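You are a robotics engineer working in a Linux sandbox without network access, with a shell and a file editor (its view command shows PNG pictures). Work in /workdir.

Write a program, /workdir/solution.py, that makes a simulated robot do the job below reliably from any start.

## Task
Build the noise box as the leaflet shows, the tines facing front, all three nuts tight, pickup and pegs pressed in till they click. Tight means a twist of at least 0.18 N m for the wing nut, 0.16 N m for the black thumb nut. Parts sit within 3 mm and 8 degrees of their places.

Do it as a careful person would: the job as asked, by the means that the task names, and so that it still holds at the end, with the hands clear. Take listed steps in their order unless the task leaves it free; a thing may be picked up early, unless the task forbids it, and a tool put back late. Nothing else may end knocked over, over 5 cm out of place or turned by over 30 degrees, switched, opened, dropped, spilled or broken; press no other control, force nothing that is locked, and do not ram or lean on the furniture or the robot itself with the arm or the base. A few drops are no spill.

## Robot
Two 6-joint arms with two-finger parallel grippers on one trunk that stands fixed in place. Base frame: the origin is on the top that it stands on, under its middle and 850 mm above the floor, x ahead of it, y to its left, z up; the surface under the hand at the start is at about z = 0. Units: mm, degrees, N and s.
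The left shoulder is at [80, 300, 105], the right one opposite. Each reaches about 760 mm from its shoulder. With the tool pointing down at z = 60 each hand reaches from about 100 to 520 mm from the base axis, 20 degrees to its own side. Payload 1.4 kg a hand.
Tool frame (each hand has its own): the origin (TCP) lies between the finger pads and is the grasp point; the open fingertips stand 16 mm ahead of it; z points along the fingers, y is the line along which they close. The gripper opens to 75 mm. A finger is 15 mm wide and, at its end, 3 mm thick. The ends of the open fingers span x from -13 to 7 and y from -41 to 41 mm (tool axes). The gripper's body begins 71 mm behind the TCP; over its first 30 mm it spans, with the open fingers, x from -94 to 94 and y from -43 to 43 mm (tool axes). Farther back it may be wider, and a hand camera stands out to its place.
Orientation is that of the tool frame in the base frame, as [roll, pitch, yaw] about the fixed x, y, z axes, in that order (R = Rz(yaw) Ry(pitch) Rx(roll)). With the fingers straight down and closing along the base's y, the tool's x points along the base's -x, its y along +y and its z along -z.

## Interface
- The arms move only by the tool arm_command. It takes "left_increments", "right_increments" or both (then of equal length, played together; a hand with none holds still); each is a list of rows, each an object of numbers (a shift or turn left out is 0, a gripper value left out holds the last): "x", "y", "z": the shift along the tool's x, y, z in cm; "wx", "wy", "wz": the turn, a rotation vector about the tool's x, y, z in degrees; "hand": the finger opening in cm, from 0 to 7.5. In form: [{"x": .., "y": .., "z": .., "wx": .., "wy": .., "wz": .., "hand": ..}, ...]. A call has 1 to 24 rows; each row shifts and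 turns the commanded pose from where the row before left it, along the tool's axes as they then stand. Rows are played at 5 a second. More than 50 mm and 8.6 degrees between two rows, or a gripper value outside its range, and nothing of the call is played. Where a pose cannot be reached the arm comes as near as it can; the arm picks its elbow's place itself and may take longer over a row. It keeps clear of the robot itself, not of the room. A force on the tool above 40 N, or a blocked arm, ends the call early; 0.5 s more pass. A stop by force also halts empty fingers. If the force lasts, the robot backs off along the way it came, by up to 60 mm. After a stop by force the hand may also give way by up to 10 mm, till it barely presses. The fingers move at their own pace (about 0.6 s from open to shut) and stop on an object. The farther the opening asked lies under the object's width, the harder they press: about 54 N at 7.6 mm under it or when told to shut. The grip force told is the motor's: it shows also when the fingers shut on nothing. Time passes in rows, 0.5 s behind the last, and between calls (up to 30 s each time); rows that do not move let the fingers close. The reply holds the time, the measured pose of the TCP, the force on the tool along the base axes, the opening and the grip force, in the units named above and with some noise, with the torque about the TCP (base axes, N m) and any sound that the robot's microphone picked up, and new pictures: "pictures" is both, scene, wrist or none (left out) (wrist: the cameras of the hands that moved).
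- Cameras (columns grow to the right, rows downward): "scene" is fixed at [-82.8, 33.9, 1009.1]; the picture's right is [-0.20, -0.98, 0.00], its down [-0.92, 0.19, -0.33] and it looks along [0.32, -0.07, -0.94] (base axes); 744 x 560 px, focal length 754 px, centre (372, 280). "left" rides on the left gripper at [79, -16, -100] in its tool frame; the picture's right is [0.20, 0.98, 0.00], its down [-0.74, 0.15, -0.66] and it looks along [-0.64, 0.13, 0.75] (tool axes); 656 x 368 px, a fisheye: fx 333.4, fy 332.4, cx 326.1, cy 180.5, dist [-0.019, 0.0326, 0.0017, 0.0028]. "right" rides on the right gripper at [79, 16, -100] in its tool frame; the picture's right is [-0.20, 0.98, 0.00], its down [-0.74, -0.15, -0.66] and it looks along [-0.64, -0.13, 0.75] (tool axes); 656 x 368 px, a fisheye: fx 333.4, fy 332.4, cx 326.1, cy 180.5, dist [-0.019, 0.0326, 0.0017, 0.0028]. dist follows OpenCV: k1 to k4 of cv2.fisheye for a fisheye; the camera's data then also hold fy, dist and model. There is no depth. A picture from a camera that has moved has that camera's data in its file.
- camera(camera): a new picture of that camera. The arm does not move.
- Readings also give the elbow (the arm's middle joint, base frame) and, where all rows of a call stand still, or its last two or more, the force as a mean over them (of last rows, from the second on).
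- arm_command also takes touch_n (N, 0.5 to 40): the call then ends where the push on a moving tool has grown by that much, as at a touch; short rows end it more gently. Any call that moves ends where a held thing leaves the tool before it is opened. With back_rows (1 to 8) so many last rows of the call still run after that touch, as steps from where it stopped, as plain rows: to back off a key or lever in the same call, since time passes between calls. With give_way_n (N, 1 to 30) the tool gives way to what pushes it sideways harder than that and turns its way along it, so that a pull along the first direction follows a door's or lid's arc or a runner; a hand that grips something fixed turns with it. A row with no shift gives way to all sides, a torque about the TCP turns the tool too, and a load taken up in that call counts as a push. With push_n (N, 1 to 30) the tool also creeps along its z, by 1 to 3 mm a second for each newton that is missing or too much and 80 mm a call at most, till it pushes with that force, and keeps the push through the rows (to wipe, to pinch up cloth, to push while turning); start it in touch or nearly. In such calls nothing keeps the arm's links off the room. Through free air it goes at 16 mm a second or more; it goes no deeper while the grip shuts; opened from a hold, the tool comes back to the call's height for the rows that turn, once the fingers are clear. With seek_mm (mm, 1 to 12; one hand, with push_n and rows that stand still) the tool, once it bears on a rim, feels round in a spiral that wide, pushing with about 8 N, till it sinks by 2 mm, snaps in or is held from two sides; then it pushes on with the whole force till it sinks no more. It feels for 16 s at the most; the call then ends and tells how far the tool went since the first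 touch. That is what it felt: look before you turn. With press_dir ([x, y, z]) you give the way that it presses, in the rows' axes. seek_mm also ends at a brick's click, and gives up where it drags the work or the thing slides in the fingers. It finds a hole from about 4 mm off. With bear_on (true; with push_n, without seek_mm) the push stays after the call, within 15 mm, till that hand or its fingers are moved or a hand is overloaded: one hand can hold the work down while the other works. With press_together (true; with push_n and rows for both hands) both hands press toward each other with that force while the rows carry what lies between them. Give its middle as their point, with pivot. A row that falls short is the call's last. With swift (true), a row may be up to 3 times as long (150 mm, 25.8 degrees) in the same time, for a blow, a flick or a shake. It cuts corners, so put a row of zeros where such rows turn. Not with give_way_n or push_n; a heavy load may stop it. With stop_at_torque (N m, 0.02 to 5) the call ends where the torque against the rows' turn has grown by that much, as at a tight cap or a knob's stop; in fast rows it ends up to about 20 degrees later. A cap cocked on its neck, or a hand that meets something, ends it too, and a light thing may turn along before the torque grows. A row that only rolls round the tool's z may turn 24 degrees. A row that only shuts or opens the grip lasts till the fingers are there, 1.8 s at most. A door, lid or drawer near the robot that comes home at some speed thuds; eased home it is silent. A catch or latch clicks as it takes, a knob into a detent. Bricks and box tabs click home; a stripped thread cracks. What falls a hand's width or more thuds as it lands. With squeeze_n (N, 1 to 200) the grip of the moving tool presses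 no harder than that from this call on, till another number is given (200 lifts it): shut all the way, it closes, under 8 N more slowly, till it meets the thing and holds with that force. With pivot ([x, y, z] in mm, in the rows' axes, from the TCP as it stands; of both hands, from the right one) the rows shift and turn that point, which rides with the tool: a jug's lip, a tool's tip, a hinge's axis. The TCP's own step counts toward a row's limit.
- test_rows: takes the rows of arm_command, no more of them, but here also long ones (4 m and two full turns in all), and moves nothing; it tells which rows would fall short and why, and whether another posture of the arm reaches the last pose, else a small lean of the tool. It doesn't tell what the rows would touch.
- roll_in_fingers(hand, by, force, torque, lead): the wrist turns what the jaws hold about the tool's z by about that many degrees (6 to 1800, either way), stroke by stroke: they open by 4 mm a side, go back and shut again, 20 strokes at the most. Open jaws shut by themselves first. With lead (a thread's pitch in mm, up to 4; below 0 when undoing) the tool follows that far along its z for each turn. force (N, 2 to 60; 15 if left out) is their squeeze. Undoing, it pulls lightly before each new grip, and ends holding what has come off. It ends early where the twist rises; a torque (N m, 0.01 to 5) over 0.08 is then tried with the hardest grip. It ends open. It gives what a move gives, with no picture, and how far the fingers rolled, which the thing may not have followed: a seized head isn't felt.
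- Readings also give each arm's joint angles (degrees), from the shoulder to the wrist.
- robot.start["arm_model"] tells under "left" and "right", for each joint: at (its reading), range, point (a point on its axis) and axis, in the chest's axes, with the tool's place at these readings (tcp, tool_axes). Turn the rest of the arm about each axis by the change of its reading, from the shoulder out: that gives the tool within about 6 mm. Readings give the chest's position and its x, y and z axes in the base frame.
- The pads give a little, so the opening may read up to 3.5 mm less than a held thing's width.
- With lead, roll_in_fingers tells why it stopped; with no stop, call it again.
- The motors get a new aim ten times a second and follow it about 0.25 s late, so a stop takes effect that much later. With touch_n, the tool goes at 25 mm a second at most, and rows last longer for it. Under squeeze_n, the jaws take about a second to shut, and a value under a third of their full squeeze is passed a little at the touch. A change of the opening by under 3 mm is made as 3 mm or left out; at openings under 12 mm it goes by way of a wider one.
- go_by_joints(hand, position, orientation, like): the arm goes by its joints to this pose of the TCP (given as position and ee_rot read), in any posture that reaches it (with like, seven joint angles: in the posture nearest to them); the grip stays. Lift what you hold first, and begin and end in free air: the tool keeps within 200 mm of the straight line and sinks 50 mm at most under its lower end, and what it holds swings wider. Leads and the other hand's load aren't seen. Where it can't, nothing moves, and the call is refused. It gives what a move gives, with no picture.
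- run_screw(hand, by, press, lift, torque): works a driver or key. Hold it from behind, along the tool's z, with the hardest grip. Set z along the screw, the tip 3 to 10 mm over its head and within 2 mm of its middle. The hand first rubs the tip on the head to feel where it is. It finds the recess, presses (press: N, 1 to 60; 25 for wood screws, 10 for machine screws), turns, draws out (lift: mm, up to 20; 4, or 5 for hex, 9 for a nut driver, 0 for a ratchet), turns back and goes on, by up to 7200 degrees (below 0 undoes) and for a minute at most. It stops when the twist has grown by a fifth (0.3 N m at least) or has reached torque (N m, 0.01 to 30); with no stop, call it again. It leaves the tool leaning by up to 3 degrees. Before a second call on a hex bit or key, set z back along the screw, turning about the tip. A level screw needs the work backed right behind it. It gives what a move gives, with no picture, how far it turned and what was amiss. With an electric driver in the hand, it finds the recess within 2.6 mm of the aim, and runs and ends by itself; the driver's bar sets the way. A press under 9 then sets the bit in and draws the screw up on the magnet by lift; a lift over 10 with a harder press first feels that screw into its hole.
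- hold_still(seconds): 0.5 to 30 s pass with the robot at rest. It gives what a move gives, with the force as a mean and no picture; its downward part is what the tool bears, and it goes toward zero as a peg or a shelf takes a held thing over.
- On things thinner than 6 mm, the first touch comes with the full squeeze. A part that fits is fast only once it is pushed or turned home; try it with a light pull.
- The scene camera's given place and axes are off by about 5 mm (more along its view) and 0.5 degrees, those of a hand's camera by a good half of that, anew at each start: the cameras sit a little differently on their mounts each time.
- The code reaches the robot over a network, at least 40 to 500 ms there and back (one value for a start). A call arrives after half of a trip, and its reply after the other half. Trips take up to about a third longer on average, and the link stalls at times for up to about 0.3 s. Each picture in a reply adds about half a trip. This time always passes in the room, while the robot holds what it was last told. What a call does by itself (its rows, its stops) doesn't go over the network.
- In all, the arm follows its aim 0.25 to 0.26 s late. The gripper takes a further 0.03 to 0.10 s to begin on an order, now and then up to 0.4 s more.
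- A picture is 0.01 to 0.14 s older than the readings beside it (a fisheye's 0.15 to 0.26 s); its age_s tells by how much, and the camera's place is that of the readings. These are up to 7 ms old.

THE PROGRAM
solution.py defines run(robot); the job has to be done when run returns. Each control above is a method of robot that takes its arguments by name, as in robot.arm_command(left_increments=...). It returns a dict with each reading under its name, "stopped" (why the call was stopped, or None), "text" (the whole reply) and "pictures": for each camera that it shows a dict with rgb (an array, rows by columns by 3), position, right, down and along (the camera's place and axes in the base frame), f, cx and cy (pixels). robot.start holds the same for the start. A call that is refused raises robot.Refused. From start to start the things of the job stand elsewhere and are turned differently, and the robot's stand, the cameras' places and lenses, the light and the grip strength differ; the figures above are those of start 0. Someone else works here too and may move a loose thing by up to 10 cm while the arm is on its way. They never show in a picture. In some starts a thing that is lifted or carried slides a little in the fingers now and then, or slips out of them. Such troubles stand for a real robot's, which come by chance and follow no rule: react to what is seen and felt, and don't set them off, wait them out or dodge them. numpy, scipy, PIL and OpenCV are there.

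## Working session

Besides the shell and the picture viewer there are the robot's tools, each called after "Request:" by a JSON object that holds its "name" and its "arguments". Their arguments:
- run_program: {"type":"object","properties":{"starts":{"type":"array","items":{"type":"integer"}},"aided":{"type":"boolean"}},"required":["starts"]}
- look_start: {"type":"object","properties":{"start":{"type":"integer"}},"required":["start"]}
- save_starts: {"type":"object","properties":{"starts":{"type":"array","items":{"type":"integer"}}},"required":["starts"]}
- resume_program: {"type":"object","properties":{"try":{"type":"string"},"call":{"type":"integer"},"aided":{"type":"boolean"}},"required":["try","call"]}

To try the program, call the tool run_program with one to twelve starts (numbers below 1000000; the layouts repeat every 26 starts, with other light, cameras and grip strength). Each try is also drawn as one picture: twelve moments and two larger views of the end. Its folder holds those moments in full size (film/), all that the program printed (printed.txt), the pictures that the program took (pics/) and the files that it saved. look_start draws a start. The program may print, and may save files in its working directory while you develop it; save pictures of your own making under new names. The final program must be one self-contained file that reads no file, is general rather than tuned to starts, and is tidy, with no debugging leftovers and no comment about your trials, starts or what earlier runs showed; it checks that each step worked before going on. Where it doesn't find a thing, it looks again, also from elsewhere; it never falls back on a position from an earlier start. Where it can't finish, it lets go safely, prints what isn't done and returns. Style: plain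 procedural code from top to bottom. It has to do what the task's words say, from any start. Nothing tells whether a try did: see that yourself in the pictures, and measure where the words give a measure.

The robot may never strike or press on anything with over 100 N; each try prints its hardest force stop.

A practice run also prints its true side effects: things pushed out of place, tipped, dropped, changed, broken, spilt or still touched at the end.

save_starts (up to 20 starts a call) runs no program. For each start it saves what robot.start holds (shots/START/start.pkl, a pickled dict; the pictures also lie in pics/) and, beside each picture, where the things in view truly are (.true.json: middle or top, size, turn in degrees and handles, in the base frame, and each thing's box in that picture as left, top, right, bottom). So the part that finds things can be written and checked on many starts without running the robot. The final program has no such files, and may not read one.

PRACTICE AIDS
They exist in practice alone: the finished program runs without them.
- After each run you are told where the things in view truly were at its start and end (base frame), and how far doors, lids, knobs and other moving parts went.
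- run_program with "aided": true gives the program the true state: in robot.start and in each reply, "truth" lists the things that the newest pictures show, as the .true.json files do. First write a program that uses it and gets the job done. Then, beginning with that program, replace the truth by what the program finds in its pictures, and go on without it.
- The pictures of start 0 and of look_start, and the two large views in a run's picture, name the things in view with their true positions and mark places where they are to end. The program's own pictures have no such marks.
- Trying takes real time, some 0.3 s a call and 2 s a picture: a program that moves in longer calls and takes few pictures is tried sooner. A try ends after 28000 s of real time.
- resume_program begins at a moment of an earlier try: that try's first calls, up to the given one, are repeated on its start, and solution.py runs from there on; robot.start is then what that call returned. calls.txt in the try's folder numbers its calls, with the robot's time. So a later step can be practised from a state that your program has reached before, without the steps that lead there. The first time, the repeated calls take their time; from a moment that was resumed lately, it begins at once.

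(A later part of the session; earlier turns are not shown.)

```bash
cd /workdir; ls; ls src dev runs; wc -l src/*.py; cat solution.py; cat dev/exp8.py dev/dbg.py dev/build.py
```

```text
dev
pics
runs
shots
solution.py
src
start0
v
dev:
E.pkl
__pycache__
allF.pkl
base.py
build.py
cam.py
col.pkl
data.py
dbg.py
det0.pkl
det1.pkl
exp1.py
exp2.py
exp3.py
exp4.py
exp5.py
exp6.py
exp7.py
exp8.py
f1.py
f2.py
f3.py
f4.py
f5.py
f6.py
f7.py
fit0.py
g.pkl
g1.pkl
g1.py
g2.py
g3.py
k1.py
k2.py
kin.py
lib.py
p1.py
p1a.txt
p1b.txt
p2.py
p3.py
par.py
q1.py
q2.py
q3.py
q4.py
q5.py
q6.py
q7.py
q8.py
q9.py
r1.py
rec.py
sheet.py
show.py
sub.py
t1.py
t1.txt
t10.py
t2.py
t2.txt
t3.py
t4.py
t5.py
t6.py
t7.py
t8.py
t9.py
tn.py
tru.py
views.pkl
vis.py
z1.py
z2.py

runs:
003_start9
004_start0
005_start0
006_start0
007_start0
007_start11
007_start5
007_start7
008_start5
009_start5
010_start5
011_start12
011_start2
011_start7
012_start5
012_start7
013_start0
014_start3
014_start7
015_start3
015_start7
016_start3
017_start13
017_start7
018_start13
018_start17
018_start3
018_start6
019_start28
019_start30
019_start35
019_start36
019_start39
019_start44
019_start46
019_start49
019_start51
019_start53

src:
a_geometry.py
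b_shapes.py
c_parts.py
d_vision.py
e_belief.py
f_motion.py
g_planning.py
h_finding.py
i_seeing.py
j_steps.py
  168 src/a_geometry.py
   45 src/b_shapes.py
  128 src/c_parts.py
  154 src/d_vision.py
  117 src/e_belief.py
  141 src/f_motion.py
  188 src/g_planning.py
  160 src/h_finding.py
  109 src/i_seeing.py
  361 src/j_steps.py
 1571 total
import sys; sys.path.insert(0, '/workdir/dev')
from exp8 import run
from dbg import *
def run(robot):
    R = hook(robot); begin(R); lib.survey()
    for name in SEATS:
        save('before ' + name)
        for k in range(2):
            try: lib.mount(name); break
            except RuntimeError as e:
                print('FAILED', e)
                if 'no longer' not in str(e): save('failed'); return
                for h in SIDE:
                    if true_tool(h)[2, 3] < 150: lib.back_off(h)
    for h in SIDE: lib.park(h)
"""wraps lib functions for logging"""
from tru import *
from rec import Rec
import sys, time, traceback
LOG = {}
def log(*a):
    print(f"[{LOG['R'].n} {session['reply']['time_s']:.0f}s]", *a, file=LOG['f']); LOG['f'].flush()
def wrap_fn(name, after):
    f = getattr(lib, name)
    def g(*a, **k):
        n = LOG['R'].n; r = f(*a, **k); after(r, LOG['R'].n - n, *a, **k); return r
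    setattr(lib, name, g)
def fmt(v): return '[' + ' '.join(f'{x:.1f}' for x in np.ravel(v)) + ']'
def hook(robot):
    R = Rec(robot); LOG.update(R=R, f=open('log.txt', 'w'), fits=open('fits.pkl', 'wb'), last=None, quiet=False)
    def a_fit(r, n, picture, shape, X, doubt, blockers=(), reaches=None):
        name = next((k for k, s in SHAPES.items() if s is shape), 'fingers'); h = picture['camera']
        r['count'] = int(r['edge'].get('found', np.zeros(1)).sum()); r['merit'] = lib.merit(picture, name, r) if name in PAINTS else 0
        LOG['last'] = (r, untwist(inverse(X) @ r['pose']))
        if LOG['quiet'] and r['merit'] < 1.2: return
        pickle.dump(dict(name=name, n=R.n, cam=h, pose=r['pose'], start=X, share=r['share'], merit=r['merit'], pixels=r['edge']['pixels'].astype(np.float32), found=r['edge'].get('found'), k=LOG.get('k' + str(h), 0), quiet=LOG['quiet'],
                         C=camera_pose(picture), seat=camera_seat(h) if h in SIDE else None, opening=arms[h]['opening'] if h in SIDE else None, held=bool(h in SIDE and arms[h]['load']), layout=None if LOG['quiet'] else layout()), LOG['fits']); LOG['fits'].flush()
    wrap_fn('fit', a_fit)
    f0 = lib.sight
    def sight_(*a):
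        LOG['quiet'] = True; r = f0(*a); LOG['quiet'] = False; LOG['last'] = None; return r
    lib.sight = sight_
    n0 = lib.notice
    def notice_(p):
        old = dict(things); n0(p)
        log('  notice', '; '.join(f"{k} {fmt(T[:3, 3])}" + (f" moved {length(T[:3, 3] - old[k][:3, 3]):.0f}" if k in old else ' new') for k, T in things.items() if k not in racked and (k not in old or length(T[:3, 3] - old[k][:3, 3]) > 6)))
    lib.notice = notice_
    def a_snap(r, n, cam): LOG['k' + cam] = LOG.get('k' + cam, 0) + 1; LOG['last'] = None
    wrap_fn('snap', a_snap)
    def q(F): return f"{F['share']:.2f}/{F['merit']:.2f} {F['count']}"
    def a_see(r, n, picture, name, *a, **k):
        if LOG['last']: F, d = LOG['last']; log('  see', name, r, q(F), fmt(d))
        LOG['last'] = None
    wrap_fn('see', a_see)
    def a_load(r, n, picture, *a, **k):
        hand = picture['camera']; F, d = LOG['last']; L = arms[hand]['load']; X = lib.load_in_box(hand)
        log('  load', r, q(F), fmt(d), 'rel', fmt(untwist(inverse(shift(*SEATS[L['name']]) @ pose(rz(L['turn']))) @ X)), 'open', arms[hand]['opening'], 'F', fmt(session['reply'][hand + '_wrist_force']))
    wrap_fn('see_load', a_load)
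    def a_mounted(r, n, picture, name, *a, **k):
        F, d = LOG['last']; log('  mounted', name, r, q(F), 'z', f'{mounted[name][2, 3] - SEATS[name][2]:.1f} yaw {yaw_of(mounted[name]):.0f}')
    wrap_fn('see_mounted', a_mounted)
    wrap_fn('turn_nut', lambda r, n, hand, name: log(' turned', hand, f'{r[0]:.0f}', r[1], n, 'Tz', session['reply'][hand + '_wrist_torque'][2], 'box', fmt(belief['mean'][SLOT['box']])))
    wrap_fn('settle', lambda r, n, hand, T, tol, point=(0, 0, 0), *a, **k: log(' settle', r, n, fmt(miss(hand, T, point))))
    wrap_fn('dip', lambda r, n, hand, d: log(' dip', f'{d:.1f}', r))
    wrap_fn('glide', lambda r, n, hand, T, *a, **k: log(' glide', r, fmt(miss(hand, T, (0, 0, 0)))))
    wrap_fn('travel', lambda r, n, hand, q, *a, **k: log(' travel', hand, r, fmt(true_tool(hand)[:3, 3])))
    wrap_fn('plan_grip', lambda r, n, name, *a, **k: log('PLAN', name, r and (r['hand'], 'tilt %.0f' % np.degrees(np.arccos(min(1, -r['grip'][2, 2]))), r['turn'])))
    nd = lib.need
    def need_(done, c):
        if not done: log('TROUBLE', c)
        nd(done, c)
    lib.need = need_
    def a_note(r, n, reply):
        for l in reply.get('text', '').split('\n'):
            if 'heard' in l: log('SOUND', l, 'F', fmt(reply['left_wrist_force']), fmt(reply['right_wrist_force']))
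        if reply.get('stopped'): log('STOP', reply['stopped'][:90])
    wrap_fn('note', a_note)
    return R


def truth_now(robot):
    return robot.camera(camera='scene').get('truth')
def save(tag=''):
    pickle.dump((belief, arms, things, mounted, {k: v for k, v in session.items() if k not in ('robot', 'reply')}, racked), open(f'state{LOG["R"].n + LOG.get("base", 0)}.pkl', 'wb')); log('STATE', LOG['R'].n + LOG.get('base', 0), tag)
def restore(R, run, n):
    import glob
    S = pickle.load(open(glob.glob(f'/workdir/runs/{run}*/state{n}.pkl')[0], 'rb'))
    for d, s in zip((belief, arms, things, mounted, session), S): d.update(s)
    racked.intersection_update(S[5]); session.update(robot=R, reply=dict(R.start, time_s=R.start.get('time_s', 0))); LOG['base'] = n
import glob
src = ''.join(open(f).read() for f in sorted(glob.glob('/workdir/src/[a-z]_*.py')))
open('/workdir/dev/lib.py', 'w').write(src)
```

```bash
cd /workdir; cat src/a_geometry.py src/b_shapes.py src/c_parts.py
```

```text
"""Builds the noise box with two soft arms, guided by the cameras on the hands.

Lengths are in mm and angles in degrees. A pose is a 4 x 4 matrix. "Read" poses are those that the motors report;
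all other poses are true ones, from a model of the arms that is corrected with every picture.
"""
import itertools
import re

import cv2
import numpy as np
from scipy.linalg import block_diag
from scipy.spatial import ConvexHull
from scipy.spatial.distance import cdist
from scipy.spatial.transform import Rotation

# ---------------------------------------------------------------- poses

def rx(a):
    c, s = np.cos(np.radians(a)), np.sin(np.radians(a))
    return np.array([[1, 0, 0], [0, c, -s], [0, s, c]])


def ry(a):
    c, s = np.cos(np.radians(a)), np.sin(np.radians(a))
    return np.array([[c, 0, s], [0, 1, 0], [-s, 0, c]])


def rz(a):
    c, s = np.cos(np.radians(a)), np.sin(np.radians(a))
    return np.array([[c, -s, 0], [s, c, 0], [0, 0, 1]])


def pose(R=np.eye(3), p=(0, 0, 0)):
    T = np.eye(4)
    T[:3, :3], T[:3, 3] = R, p
    return T


def shift(x, y, z):
    return pose(p=(x, y, z))


def inverse(T):
    return pose(T[:3, :3].T, -T[:3, :3].T @ T[:3, 3])


def place(T, points):
    return np.asarray(points) @ T[:3, :3].T + T[:3, 3]


def twist(v):
    """The pose of a shift v[:3] and a rotation vector v[3:]."""
    return pose(cv2.Rodrigues(np.radians(v[3:6]))[0], v[:3])


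def untwist(T):
    return np.r_[T[:3, 3], Rotation.from_matrix(T[:3, :3]).as_rotvec(degrees=True)]


def gap(A, B):
    """The shift and turn from pose A to pose B, along the base axes."""
    return untwist(pose(B[:3, :3] @ A[:3, :3].T, B[:3, 3] - A[:3, 3]))


def yaw_of(T):
    return np.degrees(np.arctan2(T[1, 0], T[0, 0]))


def wrap(angle, period=360):
    return (angle + period / 2) % period - period / 2


def length(v):
    return np.linalg.norm(v, axis=-1)


# ---------------------------------------------------------------- arm kinematics

SIDE = {'left': 1.0, 'right': -1.0}
JOINT_LOW = np.array([-148.0, -88, 2, -88, 2, -118])
JOINT_HIGH = np.array([173.0, 118, 175, 88, 178, 118])
JOINT_AXIS = (2, 1, 1, 1, 0, 2)
LINK_MASSES = ((1, 1.3, (0, 0, 132)), (2, 1.0, (122, 0, 50)), (3, 0.45, (10, 0, -50)), (4, 0.4, (0, 0, -15)),
               (5, 0.7, (-10, 0, -90)))


def link_poses(hand, q):
    """The poses of the six links and of the tool."""
    s = SIDE[hand]
    steps = (pose(rz(-s * q[0]), (60, 300 * s, 0)), pose(ry(q[1]), (20, 0, 105)), pose(ry(q[2] - 90), (0, 0, 264)),
             pose(ry(q[3] - 90), (245, 0, 60)), pose(rx(s * (q[4] - 90)), (0, 0, -74)), pose(rz(s * q[5])),
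             pose(ry(180), (-44, 0, -166.2)))
    return np.array(list(itertools.accumulate(steps, np.matmul)))


def joint_axes(hand, links):
    s = SIDE[hand]
    return links[range(6), :3, JOINT_AXIS] * np.array([-s, 1, 1, 1, s, s])[:, None]


def jacobian(hand, links, point):
    """How a point that rides on the tool shifts, and the tool turns, for a degree of each joint."""
    axes = joint_axes(hand, links)
    return np.hstack([np.radians(np.cross(axes, point - links[:6, :3, 3])), axes]).T


def gravity_torques(hand, q):
    links = link_poses(hand, q)
    axes, torques = joint_axes(hand, links), np.zeros(6)
    for link, mass, centre in LINK_MASSES:
        arm = place(links[link], centre) - links[:link + 1, :3, 3]
        torques[:link + 1] += (axes[:link + 1, 1] * arm[:, 0] - axes[:link + 1, 0] * arm[:, 1]) * mass * 0.00981
    return torques


def solve_joints(hand, T):
    """The joint angles at which the tool is read at T, elbow up; None beyond the arm's length."""
    s = SIDE[hand]
    wrist = T @ inverse(pose(ry(180), (-44, 0, -166.2)))
    x, y, z = wrist[:3, 3] - (60, 300 * s, 105)
    azimuth = np.degrees(np.arctan2(y, x))
    pitch, lean, roll = Rotation.from_matrix(rz(-azimuth) @ wrist[:3, :3]).as_euler('YXZ', degrees=True)
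    out, up = np.hypot(x, y) - 20 + 74 * np.sin(np.radians(pitch)), z + 74 * np.cos(np.radians(pitch))
    span, forearm = np.hypot(out, up), np.hypot(245, 60)
    if not 60 < span < 264 + forearm - 4:
        return None
    shoulder = np.arctan2(out, up) - np.arccos((264 ** 2 + span ** 2 - forearm ** 2) / (2 * 264 * span))
    slope = np.degrees(np.arctan2(60, 245) - np.arctan2(up - 264 * np.cos(shoulder), out - 264 * np.sin(shoulder)))
    shoulder = np.degrees(shoulder)
    return np.array([-s * azimuth, shoulder, slope - shoulder + 90, pitch - slope + 90, 90 + s * lean, s * roll])


# ---------------------------------------------------------------- cameras

def project(picture, points):
    """The pixels of points in the camera's frame."""
    x, y, z = np.moveaxis(points, -1, 0)
    if 'dist' in picture:
        r = np.hypot(x, y) + 1e-6
        angle, k = np.arctan2(r, z), picture['dist']
        a2 = np.minimum(angle * angle, 2.5)
        scale = angle * (1 + a2 * (k[0] + a2 * (k[1] + a2 * (k[2] + a2 * k[3])))) / r
    else:
        scale = 1 / np.maximum(z, 1e-3)
    return np.stack([picture['cx'] + picture['f'] * scale * x,
                     picture['cy'] + picture.get('fy', picture['f']) * scale * y], -1)


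def rays(picture, pixels):
    """The directions of pixels in the camera's frame."""
    x = (pixels[..., 0] - picture['cx']) / picture['f']
    y = (pixels[..., 1] - picture['cy']) / picture.get('fy', picture['f'])
    r = np.hypot(x, y) + 1e-9
    angle = np.arctan(r)
    if 'dist' in picture:
        k = picture['dist']
        for _ in range(8):
            a2 = angle * angle
            angle = r / (1 + a2 * (k[0] + a2 * (k[1] + a2 * (k[2] + a2 * k[3]))))
    return np.stack([np.sin(angle) * x / r, np.sin(angle) * y / r, np.cos(angle)], -1)


def sample(image, pixels):
    """The image's values at an array of pixels (two axes of them); zero outside."""
    pixels = pixels.astype(np.float32)
    return cv2.remap(image, pixels[..., 0], pixels[..., 1], cv2.INTER_LINEAR)


# ---------------------------------------------------------------- shapes

def block(x0, x1, y0, y1, z0, z1):
    return np.array(list(itertools.product((x0, x1), (y0, y1), (z0, z1))), float)


def ring(x, y, z, radius, count=24):
    a = np.arange(count) * 2 * np.pi / count
    return np.stack([x + radius * np.cos(a), y + radius * np.sin(a), np.full(count, float(z))], 1)


def turned(profile, x=0, y=0, count=24):
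    """The corners of a turned body, from the (radius, height) pairs of its profile."""
    return np.vstack([ring(x, y, z, radius, count) for radius, z in profile])


def circle(x, y, z, radius):
    return ring(x, y, z, radius, 48)[np.arange(49) % 48]


def make_shape(solids, lines=(), facing=(0, 0, 1), step=0.5):
    """A thing made of convex solids, with lines drawn on faces that look one way, and points along all its edges."""
    planes, edges = [], []
    for corners in solids:
        hull = ConvexHull(corners)
        faces = hull.equations
        planes.append(faces[np.unique(faces.round(4), axis=0, return_index=True)[1]])
        for i, k in itertools.product(range(len(faces)), range(3)):
            j = hull.neighbors[i, k]
            bend = faces[i, :3] @ faces[j, :3]
            if j > i and bend < 0.9999:
                edges.append(np.r_[corners[np.delete(hull.simplices[i], k)].ravel(), faces[i, :3], faces[j, :3],
                                   bend < 0.6])
    for line in lines:
        edges += [np.r_[a, b, facing, facing, 1] for a, b in zip(line, line[1:])]
    edges = np.array(edges)
    span = edges[:, 3:6] - edges[:, :3]
    counts = np.ceil(length(span) / step).astype(int)
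    which = np.repeat(np.arange(len(edges)), counts)
    fraction = np.concatenate([(np.arange(n) + 0.5) / n for n in counts])
    return {'solids': solids, 'planes': planes, 'points': edges[which, :3] + fraction[:, None] * span[which],
            'steps': (span / counts[:, None])[which], 'face_a': edges[which, 6:9], 'face_b': edges[which, 9:12],
            'crease': edges[which, 12] > 0, 'rank': np.arange(len(which)) * 0.618034 % 1}


# ---------------------------------------------------------------- the kit and the room

# The box's frame lies on its top, with x to the right and y to the back. A part's frame lies under its middle.
BOX_TOP, STUD_TIP, POST_TIP = 43.0, 27.5, 75.5
STUDS, POST, RECESS = ((-98, -12), (-38, -12)), (86, -28), (14, -30)
SOCKETS = {'red peg': -108, 'yellow peg': -74, 'green peg': -40, 'blue peg': -6, 'short spring': 52, 'long spring': 100}
SOCKET_ROW = 54
PEG_LENGTHS = {'red peg': 58, 'yellow peg': 74, 'green peg': 90, 'blue peg': 106, 'short spring': 60, 'long spring': 88}
STAND_HOLES = {'red peg': (-22, -44), 'green peg': (22, -44), 'blue peg': (-22, 0), 'short spring': (22, 0),
               'long spring': (-22, 44), 'yellow peg': (22, 44)}
TIPS = shift(1, 0, 16)
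WING = ((7, 0.5), (15.6, 8.3), (15.9, 14), (13.1, 16.6), (9.3, 15.5), (5.7, 8.5))


def box_shape():
    bolts = [turned([(2.9, 0), (2.9, tip - 2.8), (1.7, tip)], *spot, 16)
             for spot, tip in zip((*STUDS, POST), (STUD_TIP, STUD_TIP, POST_TIP))]
    marks = [circle(x, SOCKET_ROW, 0, radius) for x in SOCKETS.values() for radius in ((5.6, 2.8), (6.6, 3.85))[x > 0]]
    return make_shape([block(-130, 130, -80, 80, -15, 0), block(-129.7, 129.7, -79.7, 79.7, -40, -15), *bolts],
                      [circle(*RECESS, 0, 17.17), *marks], step=1.0)


def round_shape(profile, hole, marks=(), count=32):
    rings = [(hole, profile[-1][1]), *marks]
    return make_shape([turned(profile, count=count)], [circle(0, 0, z, radius) for radius, z in rings])


def bar_shape(width, height, extras=()):
    return make_shape([block(-43.8, 43.8, -width / 2, width / 2, 0, height), *extras],
                      [circle(x, 0, height, 3.35) for x in (-30, 30)])


def wing_nut_shape():
    wings = [np.array([(side * x, y, z) for x, z in WING for y in (-1.5, 1.5)]) for side in (1, -1)]
    return make_shape([turned([(6.9, 0), (6.6, 8.7)]), *wings], [circle(0, 0, 8.7, 3.1)])


def peg_shape(name):
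    top = PEG_LENGTHS[name]
    if 'spring' in name:
        return make_shape([turned([(8.2, 12), (8.2, 19)]), turned([(7.8, 19), (7.8, top)]), turned([(3.5, 0), (3.5, 12)])])
    return make_shape([turned([(5.9, top - 15.7), (7.5, top - 14), (7.5, top - 2), (5.3, top + 0.2)]),
                       turned([(1.5, 25), (1.5, top - 15.7)], count=12), turned([(6.5, 12), (6.5, 22.7), (3.3, 25)]),
                       turned([(2.5, 0), (2.5, 12)], count=12)])


def finger_edges(opening):
    edge = np.array([(7.1, 22.9, -47.85), (7.35, 7.4, -11.4), (6.9, 2.8, 16), (6.9, 0, 16), (-4.9, 0, 15.9),
                     (-23.7, 0.4, -5.85), (-46.3, 2.1, -30.85)])
    return make_shape([], [(edge + (0, opening / 2, 0)) * (1, side, 1) for side in (1, -1)], (0, 0, -1))


def gripper_shape(opening):
    knuckle = [(7.4, 0, -11), (7.4, 7.4, -11), (-28, 0, -11), (-28, 6, -11)]
    tip = [(7, 0, 16), (-5, 0, 16), (7, 3, 16), (-5, 3, 16)]
    root = [(7.4, 0, -71), (7.4, 26, -55), (7.4, 26, -71), (-85, 0, -71), (-85, 20, -71)]
    fingers = [(np.array(knuckle + end) + (0, opening / 2, 0)) * (1, side, 1) for end in (tip, root) for side in (1, -1)]
    return make_shape([*fingers, block(-94, -5, -60, 60, -101, -68)], step=50)


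SHAPES = {
    'box': box_shape(),
    'stand': make_shape([block(-44, 44, -66, 66, 0, 18)], step=1.0),
    'leaflet': make_shape([np.array([(x, y, z) for x in (-210, 210) for y, z in ((0, 0), (148.5, 257), (297, 0))])], step=2.0),
    'bridge': bar_shape(19.6, 9.5),
    'comb': bar_shape(17.7, 8.8, [block(14 * k - 39.1, 14 * k - 30.9, 5 * k - 57.1, -8.8, 7.7, 8) for k in range(6)]),
    'left wing nut': wing_nut_shape(),
    'right wing nut': wing_nut_shape(),
    'pickup': round_shape([(16.8, 0), (17, 18.7), (15, 20.8)], 15),
    'black sleeve': round_shape([(7.25, 0), (7.25, 30)], 3.1),
    'large bell': round_shape([(28, 0), (28, 8.2), (26.9, 13), (23.7, 18.5), (17.1, 22.5), (7, 24.1)], 3.3, count=48),
    'white sleeve': round_shape([(7.25, 0), (7.25, 22)], 3.1),
    'small bell': round_shape([(22, 0), (22, 8.9), (19.7, 12), (15.6, 16), (12.4, 18.5), (6.8, 20)], 3.3, [(22, 8.9)], 48),
    'thumb nut': round_shape([(11.7, 0), (11.7, 9.9)], 3.1),
    **{name: peg_shape(name) for name in PEG_LENGTHS},
}

# The colours of each thing; the first one is that of its first solid.
PAINTS = {
    'box': ('wood', 'walnut'), 'stand': ('wood', 'walnut'), 'leaflet': ('white', 'wood'), 'bridge': ('walnut',),
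    'comb': ('red', 'white'), 'left wing nut': ('brass',), 'right wing nut': ('brass',), 'pickup': ('orange',),
    'black sleeve': ('black',), 'large bell': ('brass',), 'white sleeve': ('white',), 'small bell': ('brass',),
    'thumb nut': ('black',), 'short spring': ('brass', 'white'), 'long spring': ('brass', 'white'),
    **{colour + ' peg': (colour, 'brass') for colour in ('red', 'yellow', 'green', 'blue')},
}

# After what turn about its upright axis a thing looks the same again; those not named are round.
PERIODS = {'box': 360, 'stand': 180, 'leaflet': 360, 'bridge': 180, 'comb': 360, 'left wing nut': 180, 'right wing nut': 180}

# The ways in which a thing may rest on level ground.
RESTS = {name: [shift(0, 0, BOX_TOP if name == 'box' else 0)] for name in SHAPES}

# Where each part ends in the box's frame, in the leaflet's order.
SEATS = {
    'bridge': (-68, -12, 0), 'comb': (-68, -12, 10), 'left wing nut': (*STUDS[0], 19), 'right wing nut': (*STUDS[1], 19),
    'pickup': (*RECESS, -10), 'black sleeve': (*POST, 0), 'large bell': (*POST, 10), 'white sleeve': (*POST, 34),
    'small bell': (*POST, 40), 'thumb nut': (*POST, 60), **{name: (x, SOCKET_ROW, -12) for name, x in SOCKETS.items()},
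}

PRESSED = ('pickup', *SOCKETS)

# Where the fingertips hold each part, in its own frame, and how wide it is there.
GRIPS = {
    'bridge': ((0, 0, 2), 20), 'comb': ((-7, -19, 2), 56), 'left wing nut': ((0, 0, 2), 13.4),
    'right wing nut': ((0, 0, 2), 13.4), 'pickup': ((0, 0, 11.5), 33.6), 'black sleeve': ((0, 0, 14), 14),
    'large bell': ((0, 0, 2), 56), 'white sleeve': ((0, 0, 8), 14), 'small bell': ((0, 0, 2), 44),
    'thumb nut': ((0, 0, 2), 23.6), **{name: ((0, 0, top - 17), 15) for name, top in PEG_LENGTHS.items()},
}

# How far up inside a bell its hole begins.
CROWNS = {'large bell': 20, 'small bell': 16}

ROOM = make_shape([block(-300, 900, -520, -425, 0, 900), block(690, 800, -500, 800, 0, 900), block(430, 800, 350, 700, 0, 300),
                   turned([(55, 0), (55, 60)]), turned([(35, 0), (35, 900)])], step=100)

things = {}
mounted = {}
racked = set(STAND_HOLES)


def layout():
    """The pose of every thing that is known and is not in a hand."""
    if 'box' not in belief['rest']:
        return dict(things)
    box = landmark('box')
    return {'box': box, **things, **{name: box @ T for name, T in mounted.items()}}
```

```bash
cd /workdir; cat src/d_vision.py src/e_belief.py
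```

```text
# ---------------------------------------------------------------- fitting shapes to pictures

# A tint is log(red / green), log(blue / green) and log brightness. Colours are ranges of tints less that of the table.
GREY = np.array([-0.08, 0.02, 4.67])
COLOURS = {
    'brass': ((0.1, -3, -2), (0.4, -0.5, 2)), 'orange': ((0.42, -3, -2), (0.8, -0.4, 2)),
    'red': ((0.55, -0.36, -2), (3, 0.2, 2)), 'yellow': ((0.05, -3, -0.6), (0.4, -0.9, 2)),
    'green': ((-3, -1, -2), (-0.25, 0.1, 2)), 'blue': ((-3, 0.25, -2), (-0.1, 3, 2)),
    'walnut': ((0.15, -0.38, -3), (0.45, -0.05, -0.3)), 'wood': ((0.08, -0.6, -0.7), (0.38, -0.17, 2)),
    'black': ((-0.13, -0.15, -5), (0.13, 0.15, -0.55)), 'white': ((-0.1, -0.17, 0.22), (0.12, 0.1, 5)),
}


def prepare(picture):
    """Adds a smoothed image, its tints and a field of edge directions (by the doubled angle) to a picture."""
    image = cv2.GaussianBlur(np.asarray(picture['rgb'], np.float32), (0, 0), 0.6)
    gx, gy = cv2.Sobel(image, -1, 1, 0, scale=0.125), cv2.Sobel(image, -1, 0, 1, scale=0.125)
    xx, yy, xy = (gx * gx).sum(-1), (gy * gy).sum(-1), (gx * gy).sum(-1)
    power = np.sqrt(xx + yy + 1e-3)
    field = np.dstack([xx - yy, 2 * xy]) / (power * (power + 5))[..., None]
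    tints = cv2.transform(np.log(image + 8), np.array([[1, -1, 0], [0, -1, 1], [1 / 3, 1 / 3, 1 / 3]]))
    return dict(picture, image=image, field=field, tints=tints, paints={})


def paint(picture, colours):
    """How surely each pixel has one of these colours, from 0 to 1."""
    if colours not in picture['paints']:
        tints = picture['tints'] - picture['table']
        inside = [(np.minimum(tints - low, high - tints) / (0.08, 0.1, 0.25)).min(-1) for low, high in map(COLOURS.get, colours)]
        picture['paints'][colours] = np.clip(np.max(inside, 0) + 0.5, 0, 1).astype(np.float32)
    return picture['paints'][colours]


def in_frame(picture, pixels):
    return ((pixels > 3) & (pixels < np.array(picture['image'].shape[1::-1]) - 4)).all(1)


def hidden(solids, eye, points, grow):
    """Which points lie behind one of the solids (each given by its planes), as seen from the eye."""
    behind = np.zeros(len(points), bool)
    for planes in solids:
        start = planes[:, :3] @ eye + planes[:, 3] - grow
        change = (points - eye) @ planes[:, :3].T
        crossing = -start / np.where(np.abs(change) < 1e-9, 1e-9, change)
        enter = np.where(change < 0, crossing, 0).max(1)
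        leave = np.where(change >= 0, crossing, 1).min(1)
        behind |= np.maximum(enter, 0) < np.minimum(leave, 1)
    return behind


def outline(picture, shape, X, blockers=(), spacing=3.0):
    """The edge points of a shape at pose X (camera frame) that should show, with their normals in the picture.

    Blockers are (shape, pose) pairs that may stand in the way. The normals of the rim point outward."""
    eye = inverse(X)[:3, 3]
    sight = eye - shape['points']
    front_a, front_b = (shape['face_a'] * sight).sum(1) > 0, (shape['face_b'] * sight).sum(1) > 0
    seen = length(np.cross(shape['steps'], sight)) / length(sight) ** 2 * picture['f']
    k = np.flatnonzero(((front_a != front_b) | (front_a & shape['crease'])) & (shape['rank'] < seen / spacing))
    pixels = project(picture, place(X, shape['points'][k]))
    whole, k = k, k[in_frame(picture, pixels)]
    framed, k = len(k), k[~hidden(shape['planes'], eye, shape['points'][k], -0.08)]
    in_front = len(k)
    for other, Y in blockers:
        k = k[~hidden(other['planes'], inverse(Y)[:3, 3], place(inverse(Y) @ X, shape['points'][k]), 1.0)]
    points, steps = shape['points'][k], shape['steps'][k]
    outward = np.cross(steps, sight[k])
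    outward *= np.where((outward * (shape['face_a'][k] + shape['face_b'][k])).sum(1) < 0, -1, 1)[:, None]
    pixels = project(picture, place(X, points))
    along = project(picture, place(X, points + 0.1 * steps)) - pixels
    normals = along[:, ::-1] * (1, -1) / (length(along)[:, None] + 1e-12)
    aside = project(picture, place(X, points + 0.1 * outward / length(outward)[:, None])) - pixels
    normals *= np.where((normals * aside).sum(1) < 0, -1, 1)[:, None]
    return {'points': points, 'pixels': pixels, 'normals': normals, 'rim': front_a[k] != front_b[k],
            'shown': framed / max(len(whole), 1) * len(k) / max(in_front, 1)}


def agreement(field, pixels, normals):
    """How well the picture's edges at these pixels run across these normals, from -1 to 1."""
    found = sample(field, pixels)
    x, y = normals[..., 0], normals[..., 1]
    return found[..., 0] * (x * x - y * y) + found[..., 1] * 2 * x * y


def contrast(mask, pixels, edge, width):
    """How much more of a mask lies just inside the rim of an outline at these pixels than just outside it."""
    rim, normals = pixels[:, edge['rim']], width * edge['normals'][edge['rim']]
    return (sample(mask, rim - normals) - sample(mask, rim + normals)).mean(1) if len(normals) else np.zeros(len(pixels))


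def scan(picture, shape, starts, axes, span, blockers=(), mask=None):
    """Tries the shape on a grid of shifts along two axes, around each of some poses; gives the best pose."""
    scale = picture['f'] / length(starts[0][:3, 3])
    step = max(1.5 / scale, span / 9)
    field = cv2.GaussianBlur(picture['field'], (0, 0), 0.4 * step * scale)
    mask = None if mask is None else cv2.GaussianBlur(mask, (0, 0), 0.5 * step * scale)
    steps = np.arange(-int(span / step), int(span / step) + 1) * step
    grid = np.array(list(itertools.product(steps, steps))) @ axes
    best, best_pose = -np.inf, starts[0]
    for X in starts:
        edge = outline(picture, shape, X, blockers)
        edge = {key: edge[key][::1 + len(edge['points']) // 200] for key in ('points', 'normals', 'rim')}
        if len(edge['points']) >= 8:
            pixels = project(picture, (place(X, edge['points']) + grid[:, None]).astype(np.float32))
            scores = agreement(field, pixels, edge['normals']).mean(1) - 0.01 * length(grid) / (span + step)
            if mask is not None:
                scores += 0.5 * contrast(mask, pixels, edge, max(2, step * scale))
            if scores.max() > best:
                best, best_pose = scores.max(), shift(*grid[scores.argmax()]) @ X
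    return best_pose


def nearest_edges(picture, pixels, normals, reach):
    """For each point, how far along its normal the likeliest edge lies, and how clear that edge is."""
    offsets = np.arange(-reach - 1.5, reach + 1.6, 0.5)
    line = pixels[:, None] + offsets[:, None] * normals[:, None]
    aside = (normals[:, ::-1] * (1, -1))[:, None]
    profile = sum(sample(picture['image'], line + k * aside) for k in (-1, 0, 1)) / 3
    slope = length(profile[:, 4:] - profile[:, :-4])
    before, middle, after = slope[:, :-2], slope[:, 1:-1], slope[:, 2:]
    clear = middle / (middle + 12) * (agreement(picture['field'], line[:, 3:-3], normals[:, None]) > 0.1)
    clear *= (middle >= before) & (middle > after)
    rows = np.arange(len(pixels))
    k = (clear * np.exp(-0.7 * (offsets[3:-3] / reach) ** 2)).argmax(1)
    a, b, c = before[rows, k], middle[rows, k], after[rows, k]
    return offsets[3:-3][k] + 0.25 * np.clip((a - c) / np.minimum(a - 2 * b + c, -1e-3), -2, 2), clear[rows, k]


def fit(picture, shape, X, doubt, blockers=(), reaches=(6, 4, 2.5, 2)):
    """Moves a shape onto the picture's edges, as far as the covariance of its pose (in its own frame) allows.

    Gives the pose, what the picture alone tells about it (an information matrix), and the share of its edges found."""
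    prior = np.linalg.inv(block_diag(doubt, 0.25 ** 2))
    v, start = np.zeros(7), X
    for reach in reaches:
        edge = outline(picture, shape, X, blockers)
        points, pixels, normals = edge['points'], edge['pixels'], edge['normals']
        if len(points) < 12:
            return {'pose': X, 'information': np.zeros((6, 6)), 'share': 0.0, 'edge': edge}
        offsets, clear = nearest_edges(picture, pixels, normals, reach)
        push = np.stack([((project(picture, place(X, points + 0.01 * e)) - pixels) * normals).sum(1) / 0.01
                         for e in np.eye(3)], 1)
        J = np.c_[push, np.radians(np.cross(points, push)), edge['rim']]
        offsets += J[:, :6] @ v[:6]
        for width in np.maximum(reach / np.array([1.5, 2.5, 4]), 0.6):
            weights = (clear > 0.3) * clear / (1 + ((offsets - J @ v) / width) ** 2) ** 2 / width ** 2
            information = J.T @ (J * weights[:, None])
            v = np.linalg.solve(information + prior, J.T @ (weights * offsets))
        X = start @ twist(v)
    found = (clear > 0.3) & (np.abs(offsets - J @ v) < 1)
    information = information[:6, :6] - np.outer(information[6, :6], information[6, :6]) / (information + prior)[6, 6]
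    return {'pose': X, 'information': information, 'share': found.mean(), 'edge': dict(edge, found=found)}


# ---------------------------------------------------------------- where the hands truly are

# The belief is a Kalman filter. For each arm it holds the joints' offsets, their give under gravity, the camera's
# seat, the lean of the arm's base and a passing error of each joint; then x, y and yaw of the box and of one part.
ARM_MEAN = np.r_[np.zeros(6), 0.07, 0.07, 1.0, 1.0, np.zeros(14)]
PASSING = np.array([0.06, 0.05, 0.06, 0.08, 0.08, 0.08])
ARM_SPREAD = np.r_[np.full(6, 2.0), 0.1, 0.1, 1.0, 1.0, 2.5, 2.5, 5, 0.35, 0.35, 0.35, 0.5, 0.5, PASSING]
SLOT = {'left': np.arange(24), 'right': np.arange(24, 48), 'box': np.arange(48, 51), 'part': np.arange(51, 54)}
BACKLASH = np.array([0.14, 0, 0, 0.03, 0.04, 0.02])

belief = {}
arms = {}
session = {}


def true_tool(hand, q=None, mean=None):
    """The tool's true pose at the joint readings q (by default the present ones)."""
    x = (belief['mean'] if mean is None else mean)[SLOT[hand]]
    q = arms[hand]['q'] if q is None else q
    give = np.r_[0, x[6:10], 0] * gravity_torques(hand, q)
    base = shift(60, 300 * SIDE[hand], 0)
    lean = base @ pose(rx(x[16]) @ ry(x[17])) @ inverse(base)
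    return lean @ link_poses(hand, q + x[:6] + give + x[18:24] + arms[hand]['slack'])[-1]


def camera_seat(hand, mean=None):
    return arms[hand]['seat'] @ twist((belief['mean'] if mean is None else mean)[SLOT[hand]][10:16])


def true_camera(hand, mean=None):
    return true_tool(hand, None, mean) @ camera_seat(hand, mean)


def landmark(slot, mean=None):
    x, y, yaw = (belief['mean'] if mean is None else mean)[SLOT[slot]]
    return pose(rz(yaw), (x, y, 0)) @ belief['rest'][slot]


def set_landmark(slot, T, spread):
    """Starts a landmark afresh at pose T."""
    k = SLOT[slot]
    belief['mean'][k], belief['rest'][slot] = (T[0, 3], T[1, 3], 0), shift(-T[0, 3], -T[1, 3], 0) @ T
    belief['cov'][k, :], belief['cov'][:, k] = 0, 0
    belief['cov'][k, k] = np.square(spread)


def slopes(predict, mean, indices):
    """A predicted pose, and how it changes (in its own frame) with the belief."""
    X, H = predict(mean), np.zeros((6, len(mean)))
    for k in indices:
        H[:, k] = untwist(inverse(X) @ predict(mean + 0.01 * (np.arange(len(mean)) == k))) / 0.01
    return X, H


def learn(predict, indices, found):
    """Corrects the belief with a pose that was found in a picture."""
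    prior, mean = np.linalg.inv(belief['cov']), belief['mean']
    for _ in range(3):
        X, H = slopes(predict, mean, indices)
        pull = H.T @ found['information']
        cov = np.linalg.inv(prior + pull @ H)
        mean = mean + cov @ (pull @ untwist(inverse(X) @ found['pose']) + prior @ (belief['mean'] - mean))
    belief.update(mean=mean, cov=(cov + cov.T) / 2)


def joints_for(hand, T):
    """The joint readings at which the tool truly stands at T; None where the arm does not get there."""
    aim = T
    for _ in range(3):
        q = solve_joints(hand, aim)
        if q is None:
            return None
        aim = aim @ inverse(true_tool(hand, q)) @ T
    return q if (q > JOINT_LOW + 3).all() and (q < JOINT_HIGH - 3).all() else None


def read_joints(hand, reply):
    T = pose(Rotation.from_euler('xyz', reply[hand + '_ee_rot'], degrees=True).as_matrix(), reply[hand + '_position'])
    q = np.array(reply[hand + '_joint angles'], float)[[0, 1, 3, 4, 5, 6]]
    links = link_poses(hand, q)
    weights = np.repeat([0.3, 0.9], 3)
    J = jacobian(hand, links, links[6, :3, 3]) * weights[:, None]
    return q + np.linalg.solve(J.T @ J + np.eye(6), J.T @ (gap(links[6], T) * weights)), T


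def note(reply):
    """Takes over the readings of a reply."""
    for hand, arm in arms.items():
        q = read_joints(hand, reply)[0]
        moved = q - arm['q']
        arm.update(q=q, opening=reply[hand + '_opening'], slack=np.clip(arm['slack'] - moved, -BACKLASH, BACKLASH))
        keep, k = np.exp(-length(moved) / 20), SLOT[hand][18:]
        belief['mean'][k] *= keep
        belief['cov'][k, :] *= keep
        belief['cov'][:, k] *= keep
        belief['cov'][k, k] += (1 - keep ** 2) * PASSING ** 2
    session['reply'] = reply
    session['clicks'] += bool(re.search('heard:.*(snap|click)', reply.get('text', '')))
    return reply


def given_pose(picture):
    U, _, V = np.linalg.svd(np.array([picture['right'], picture['down'], picture['along']], float).T)
    return pose(U @ V, picture['position'])


def begin(robot):
    session.update(robot=robot, clicks=0, scene=given_pose(robot.start['pictures']['scene']))
    belief.update(mean=np.r_[ARM_MEAN, ARM_MEAN, np.zeros(6)], rest={},
                  cov=np.diag(np.r_[ARM_SPREAD, ARM_SPREAD, np.ones(6)] ** 2))
    for hand in SIDE:
        q, T = read_joints(hand, robot.start)
        arms[hand] = {'q': q, 'aim': q, 'slack': np.zeros(6), 'stick': np.zeros((2, 6)), 'load': None,
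                      'seat': inverse(T) @ given_pose(robot.start['pictures'][hand])}
    note(robot.start)
```

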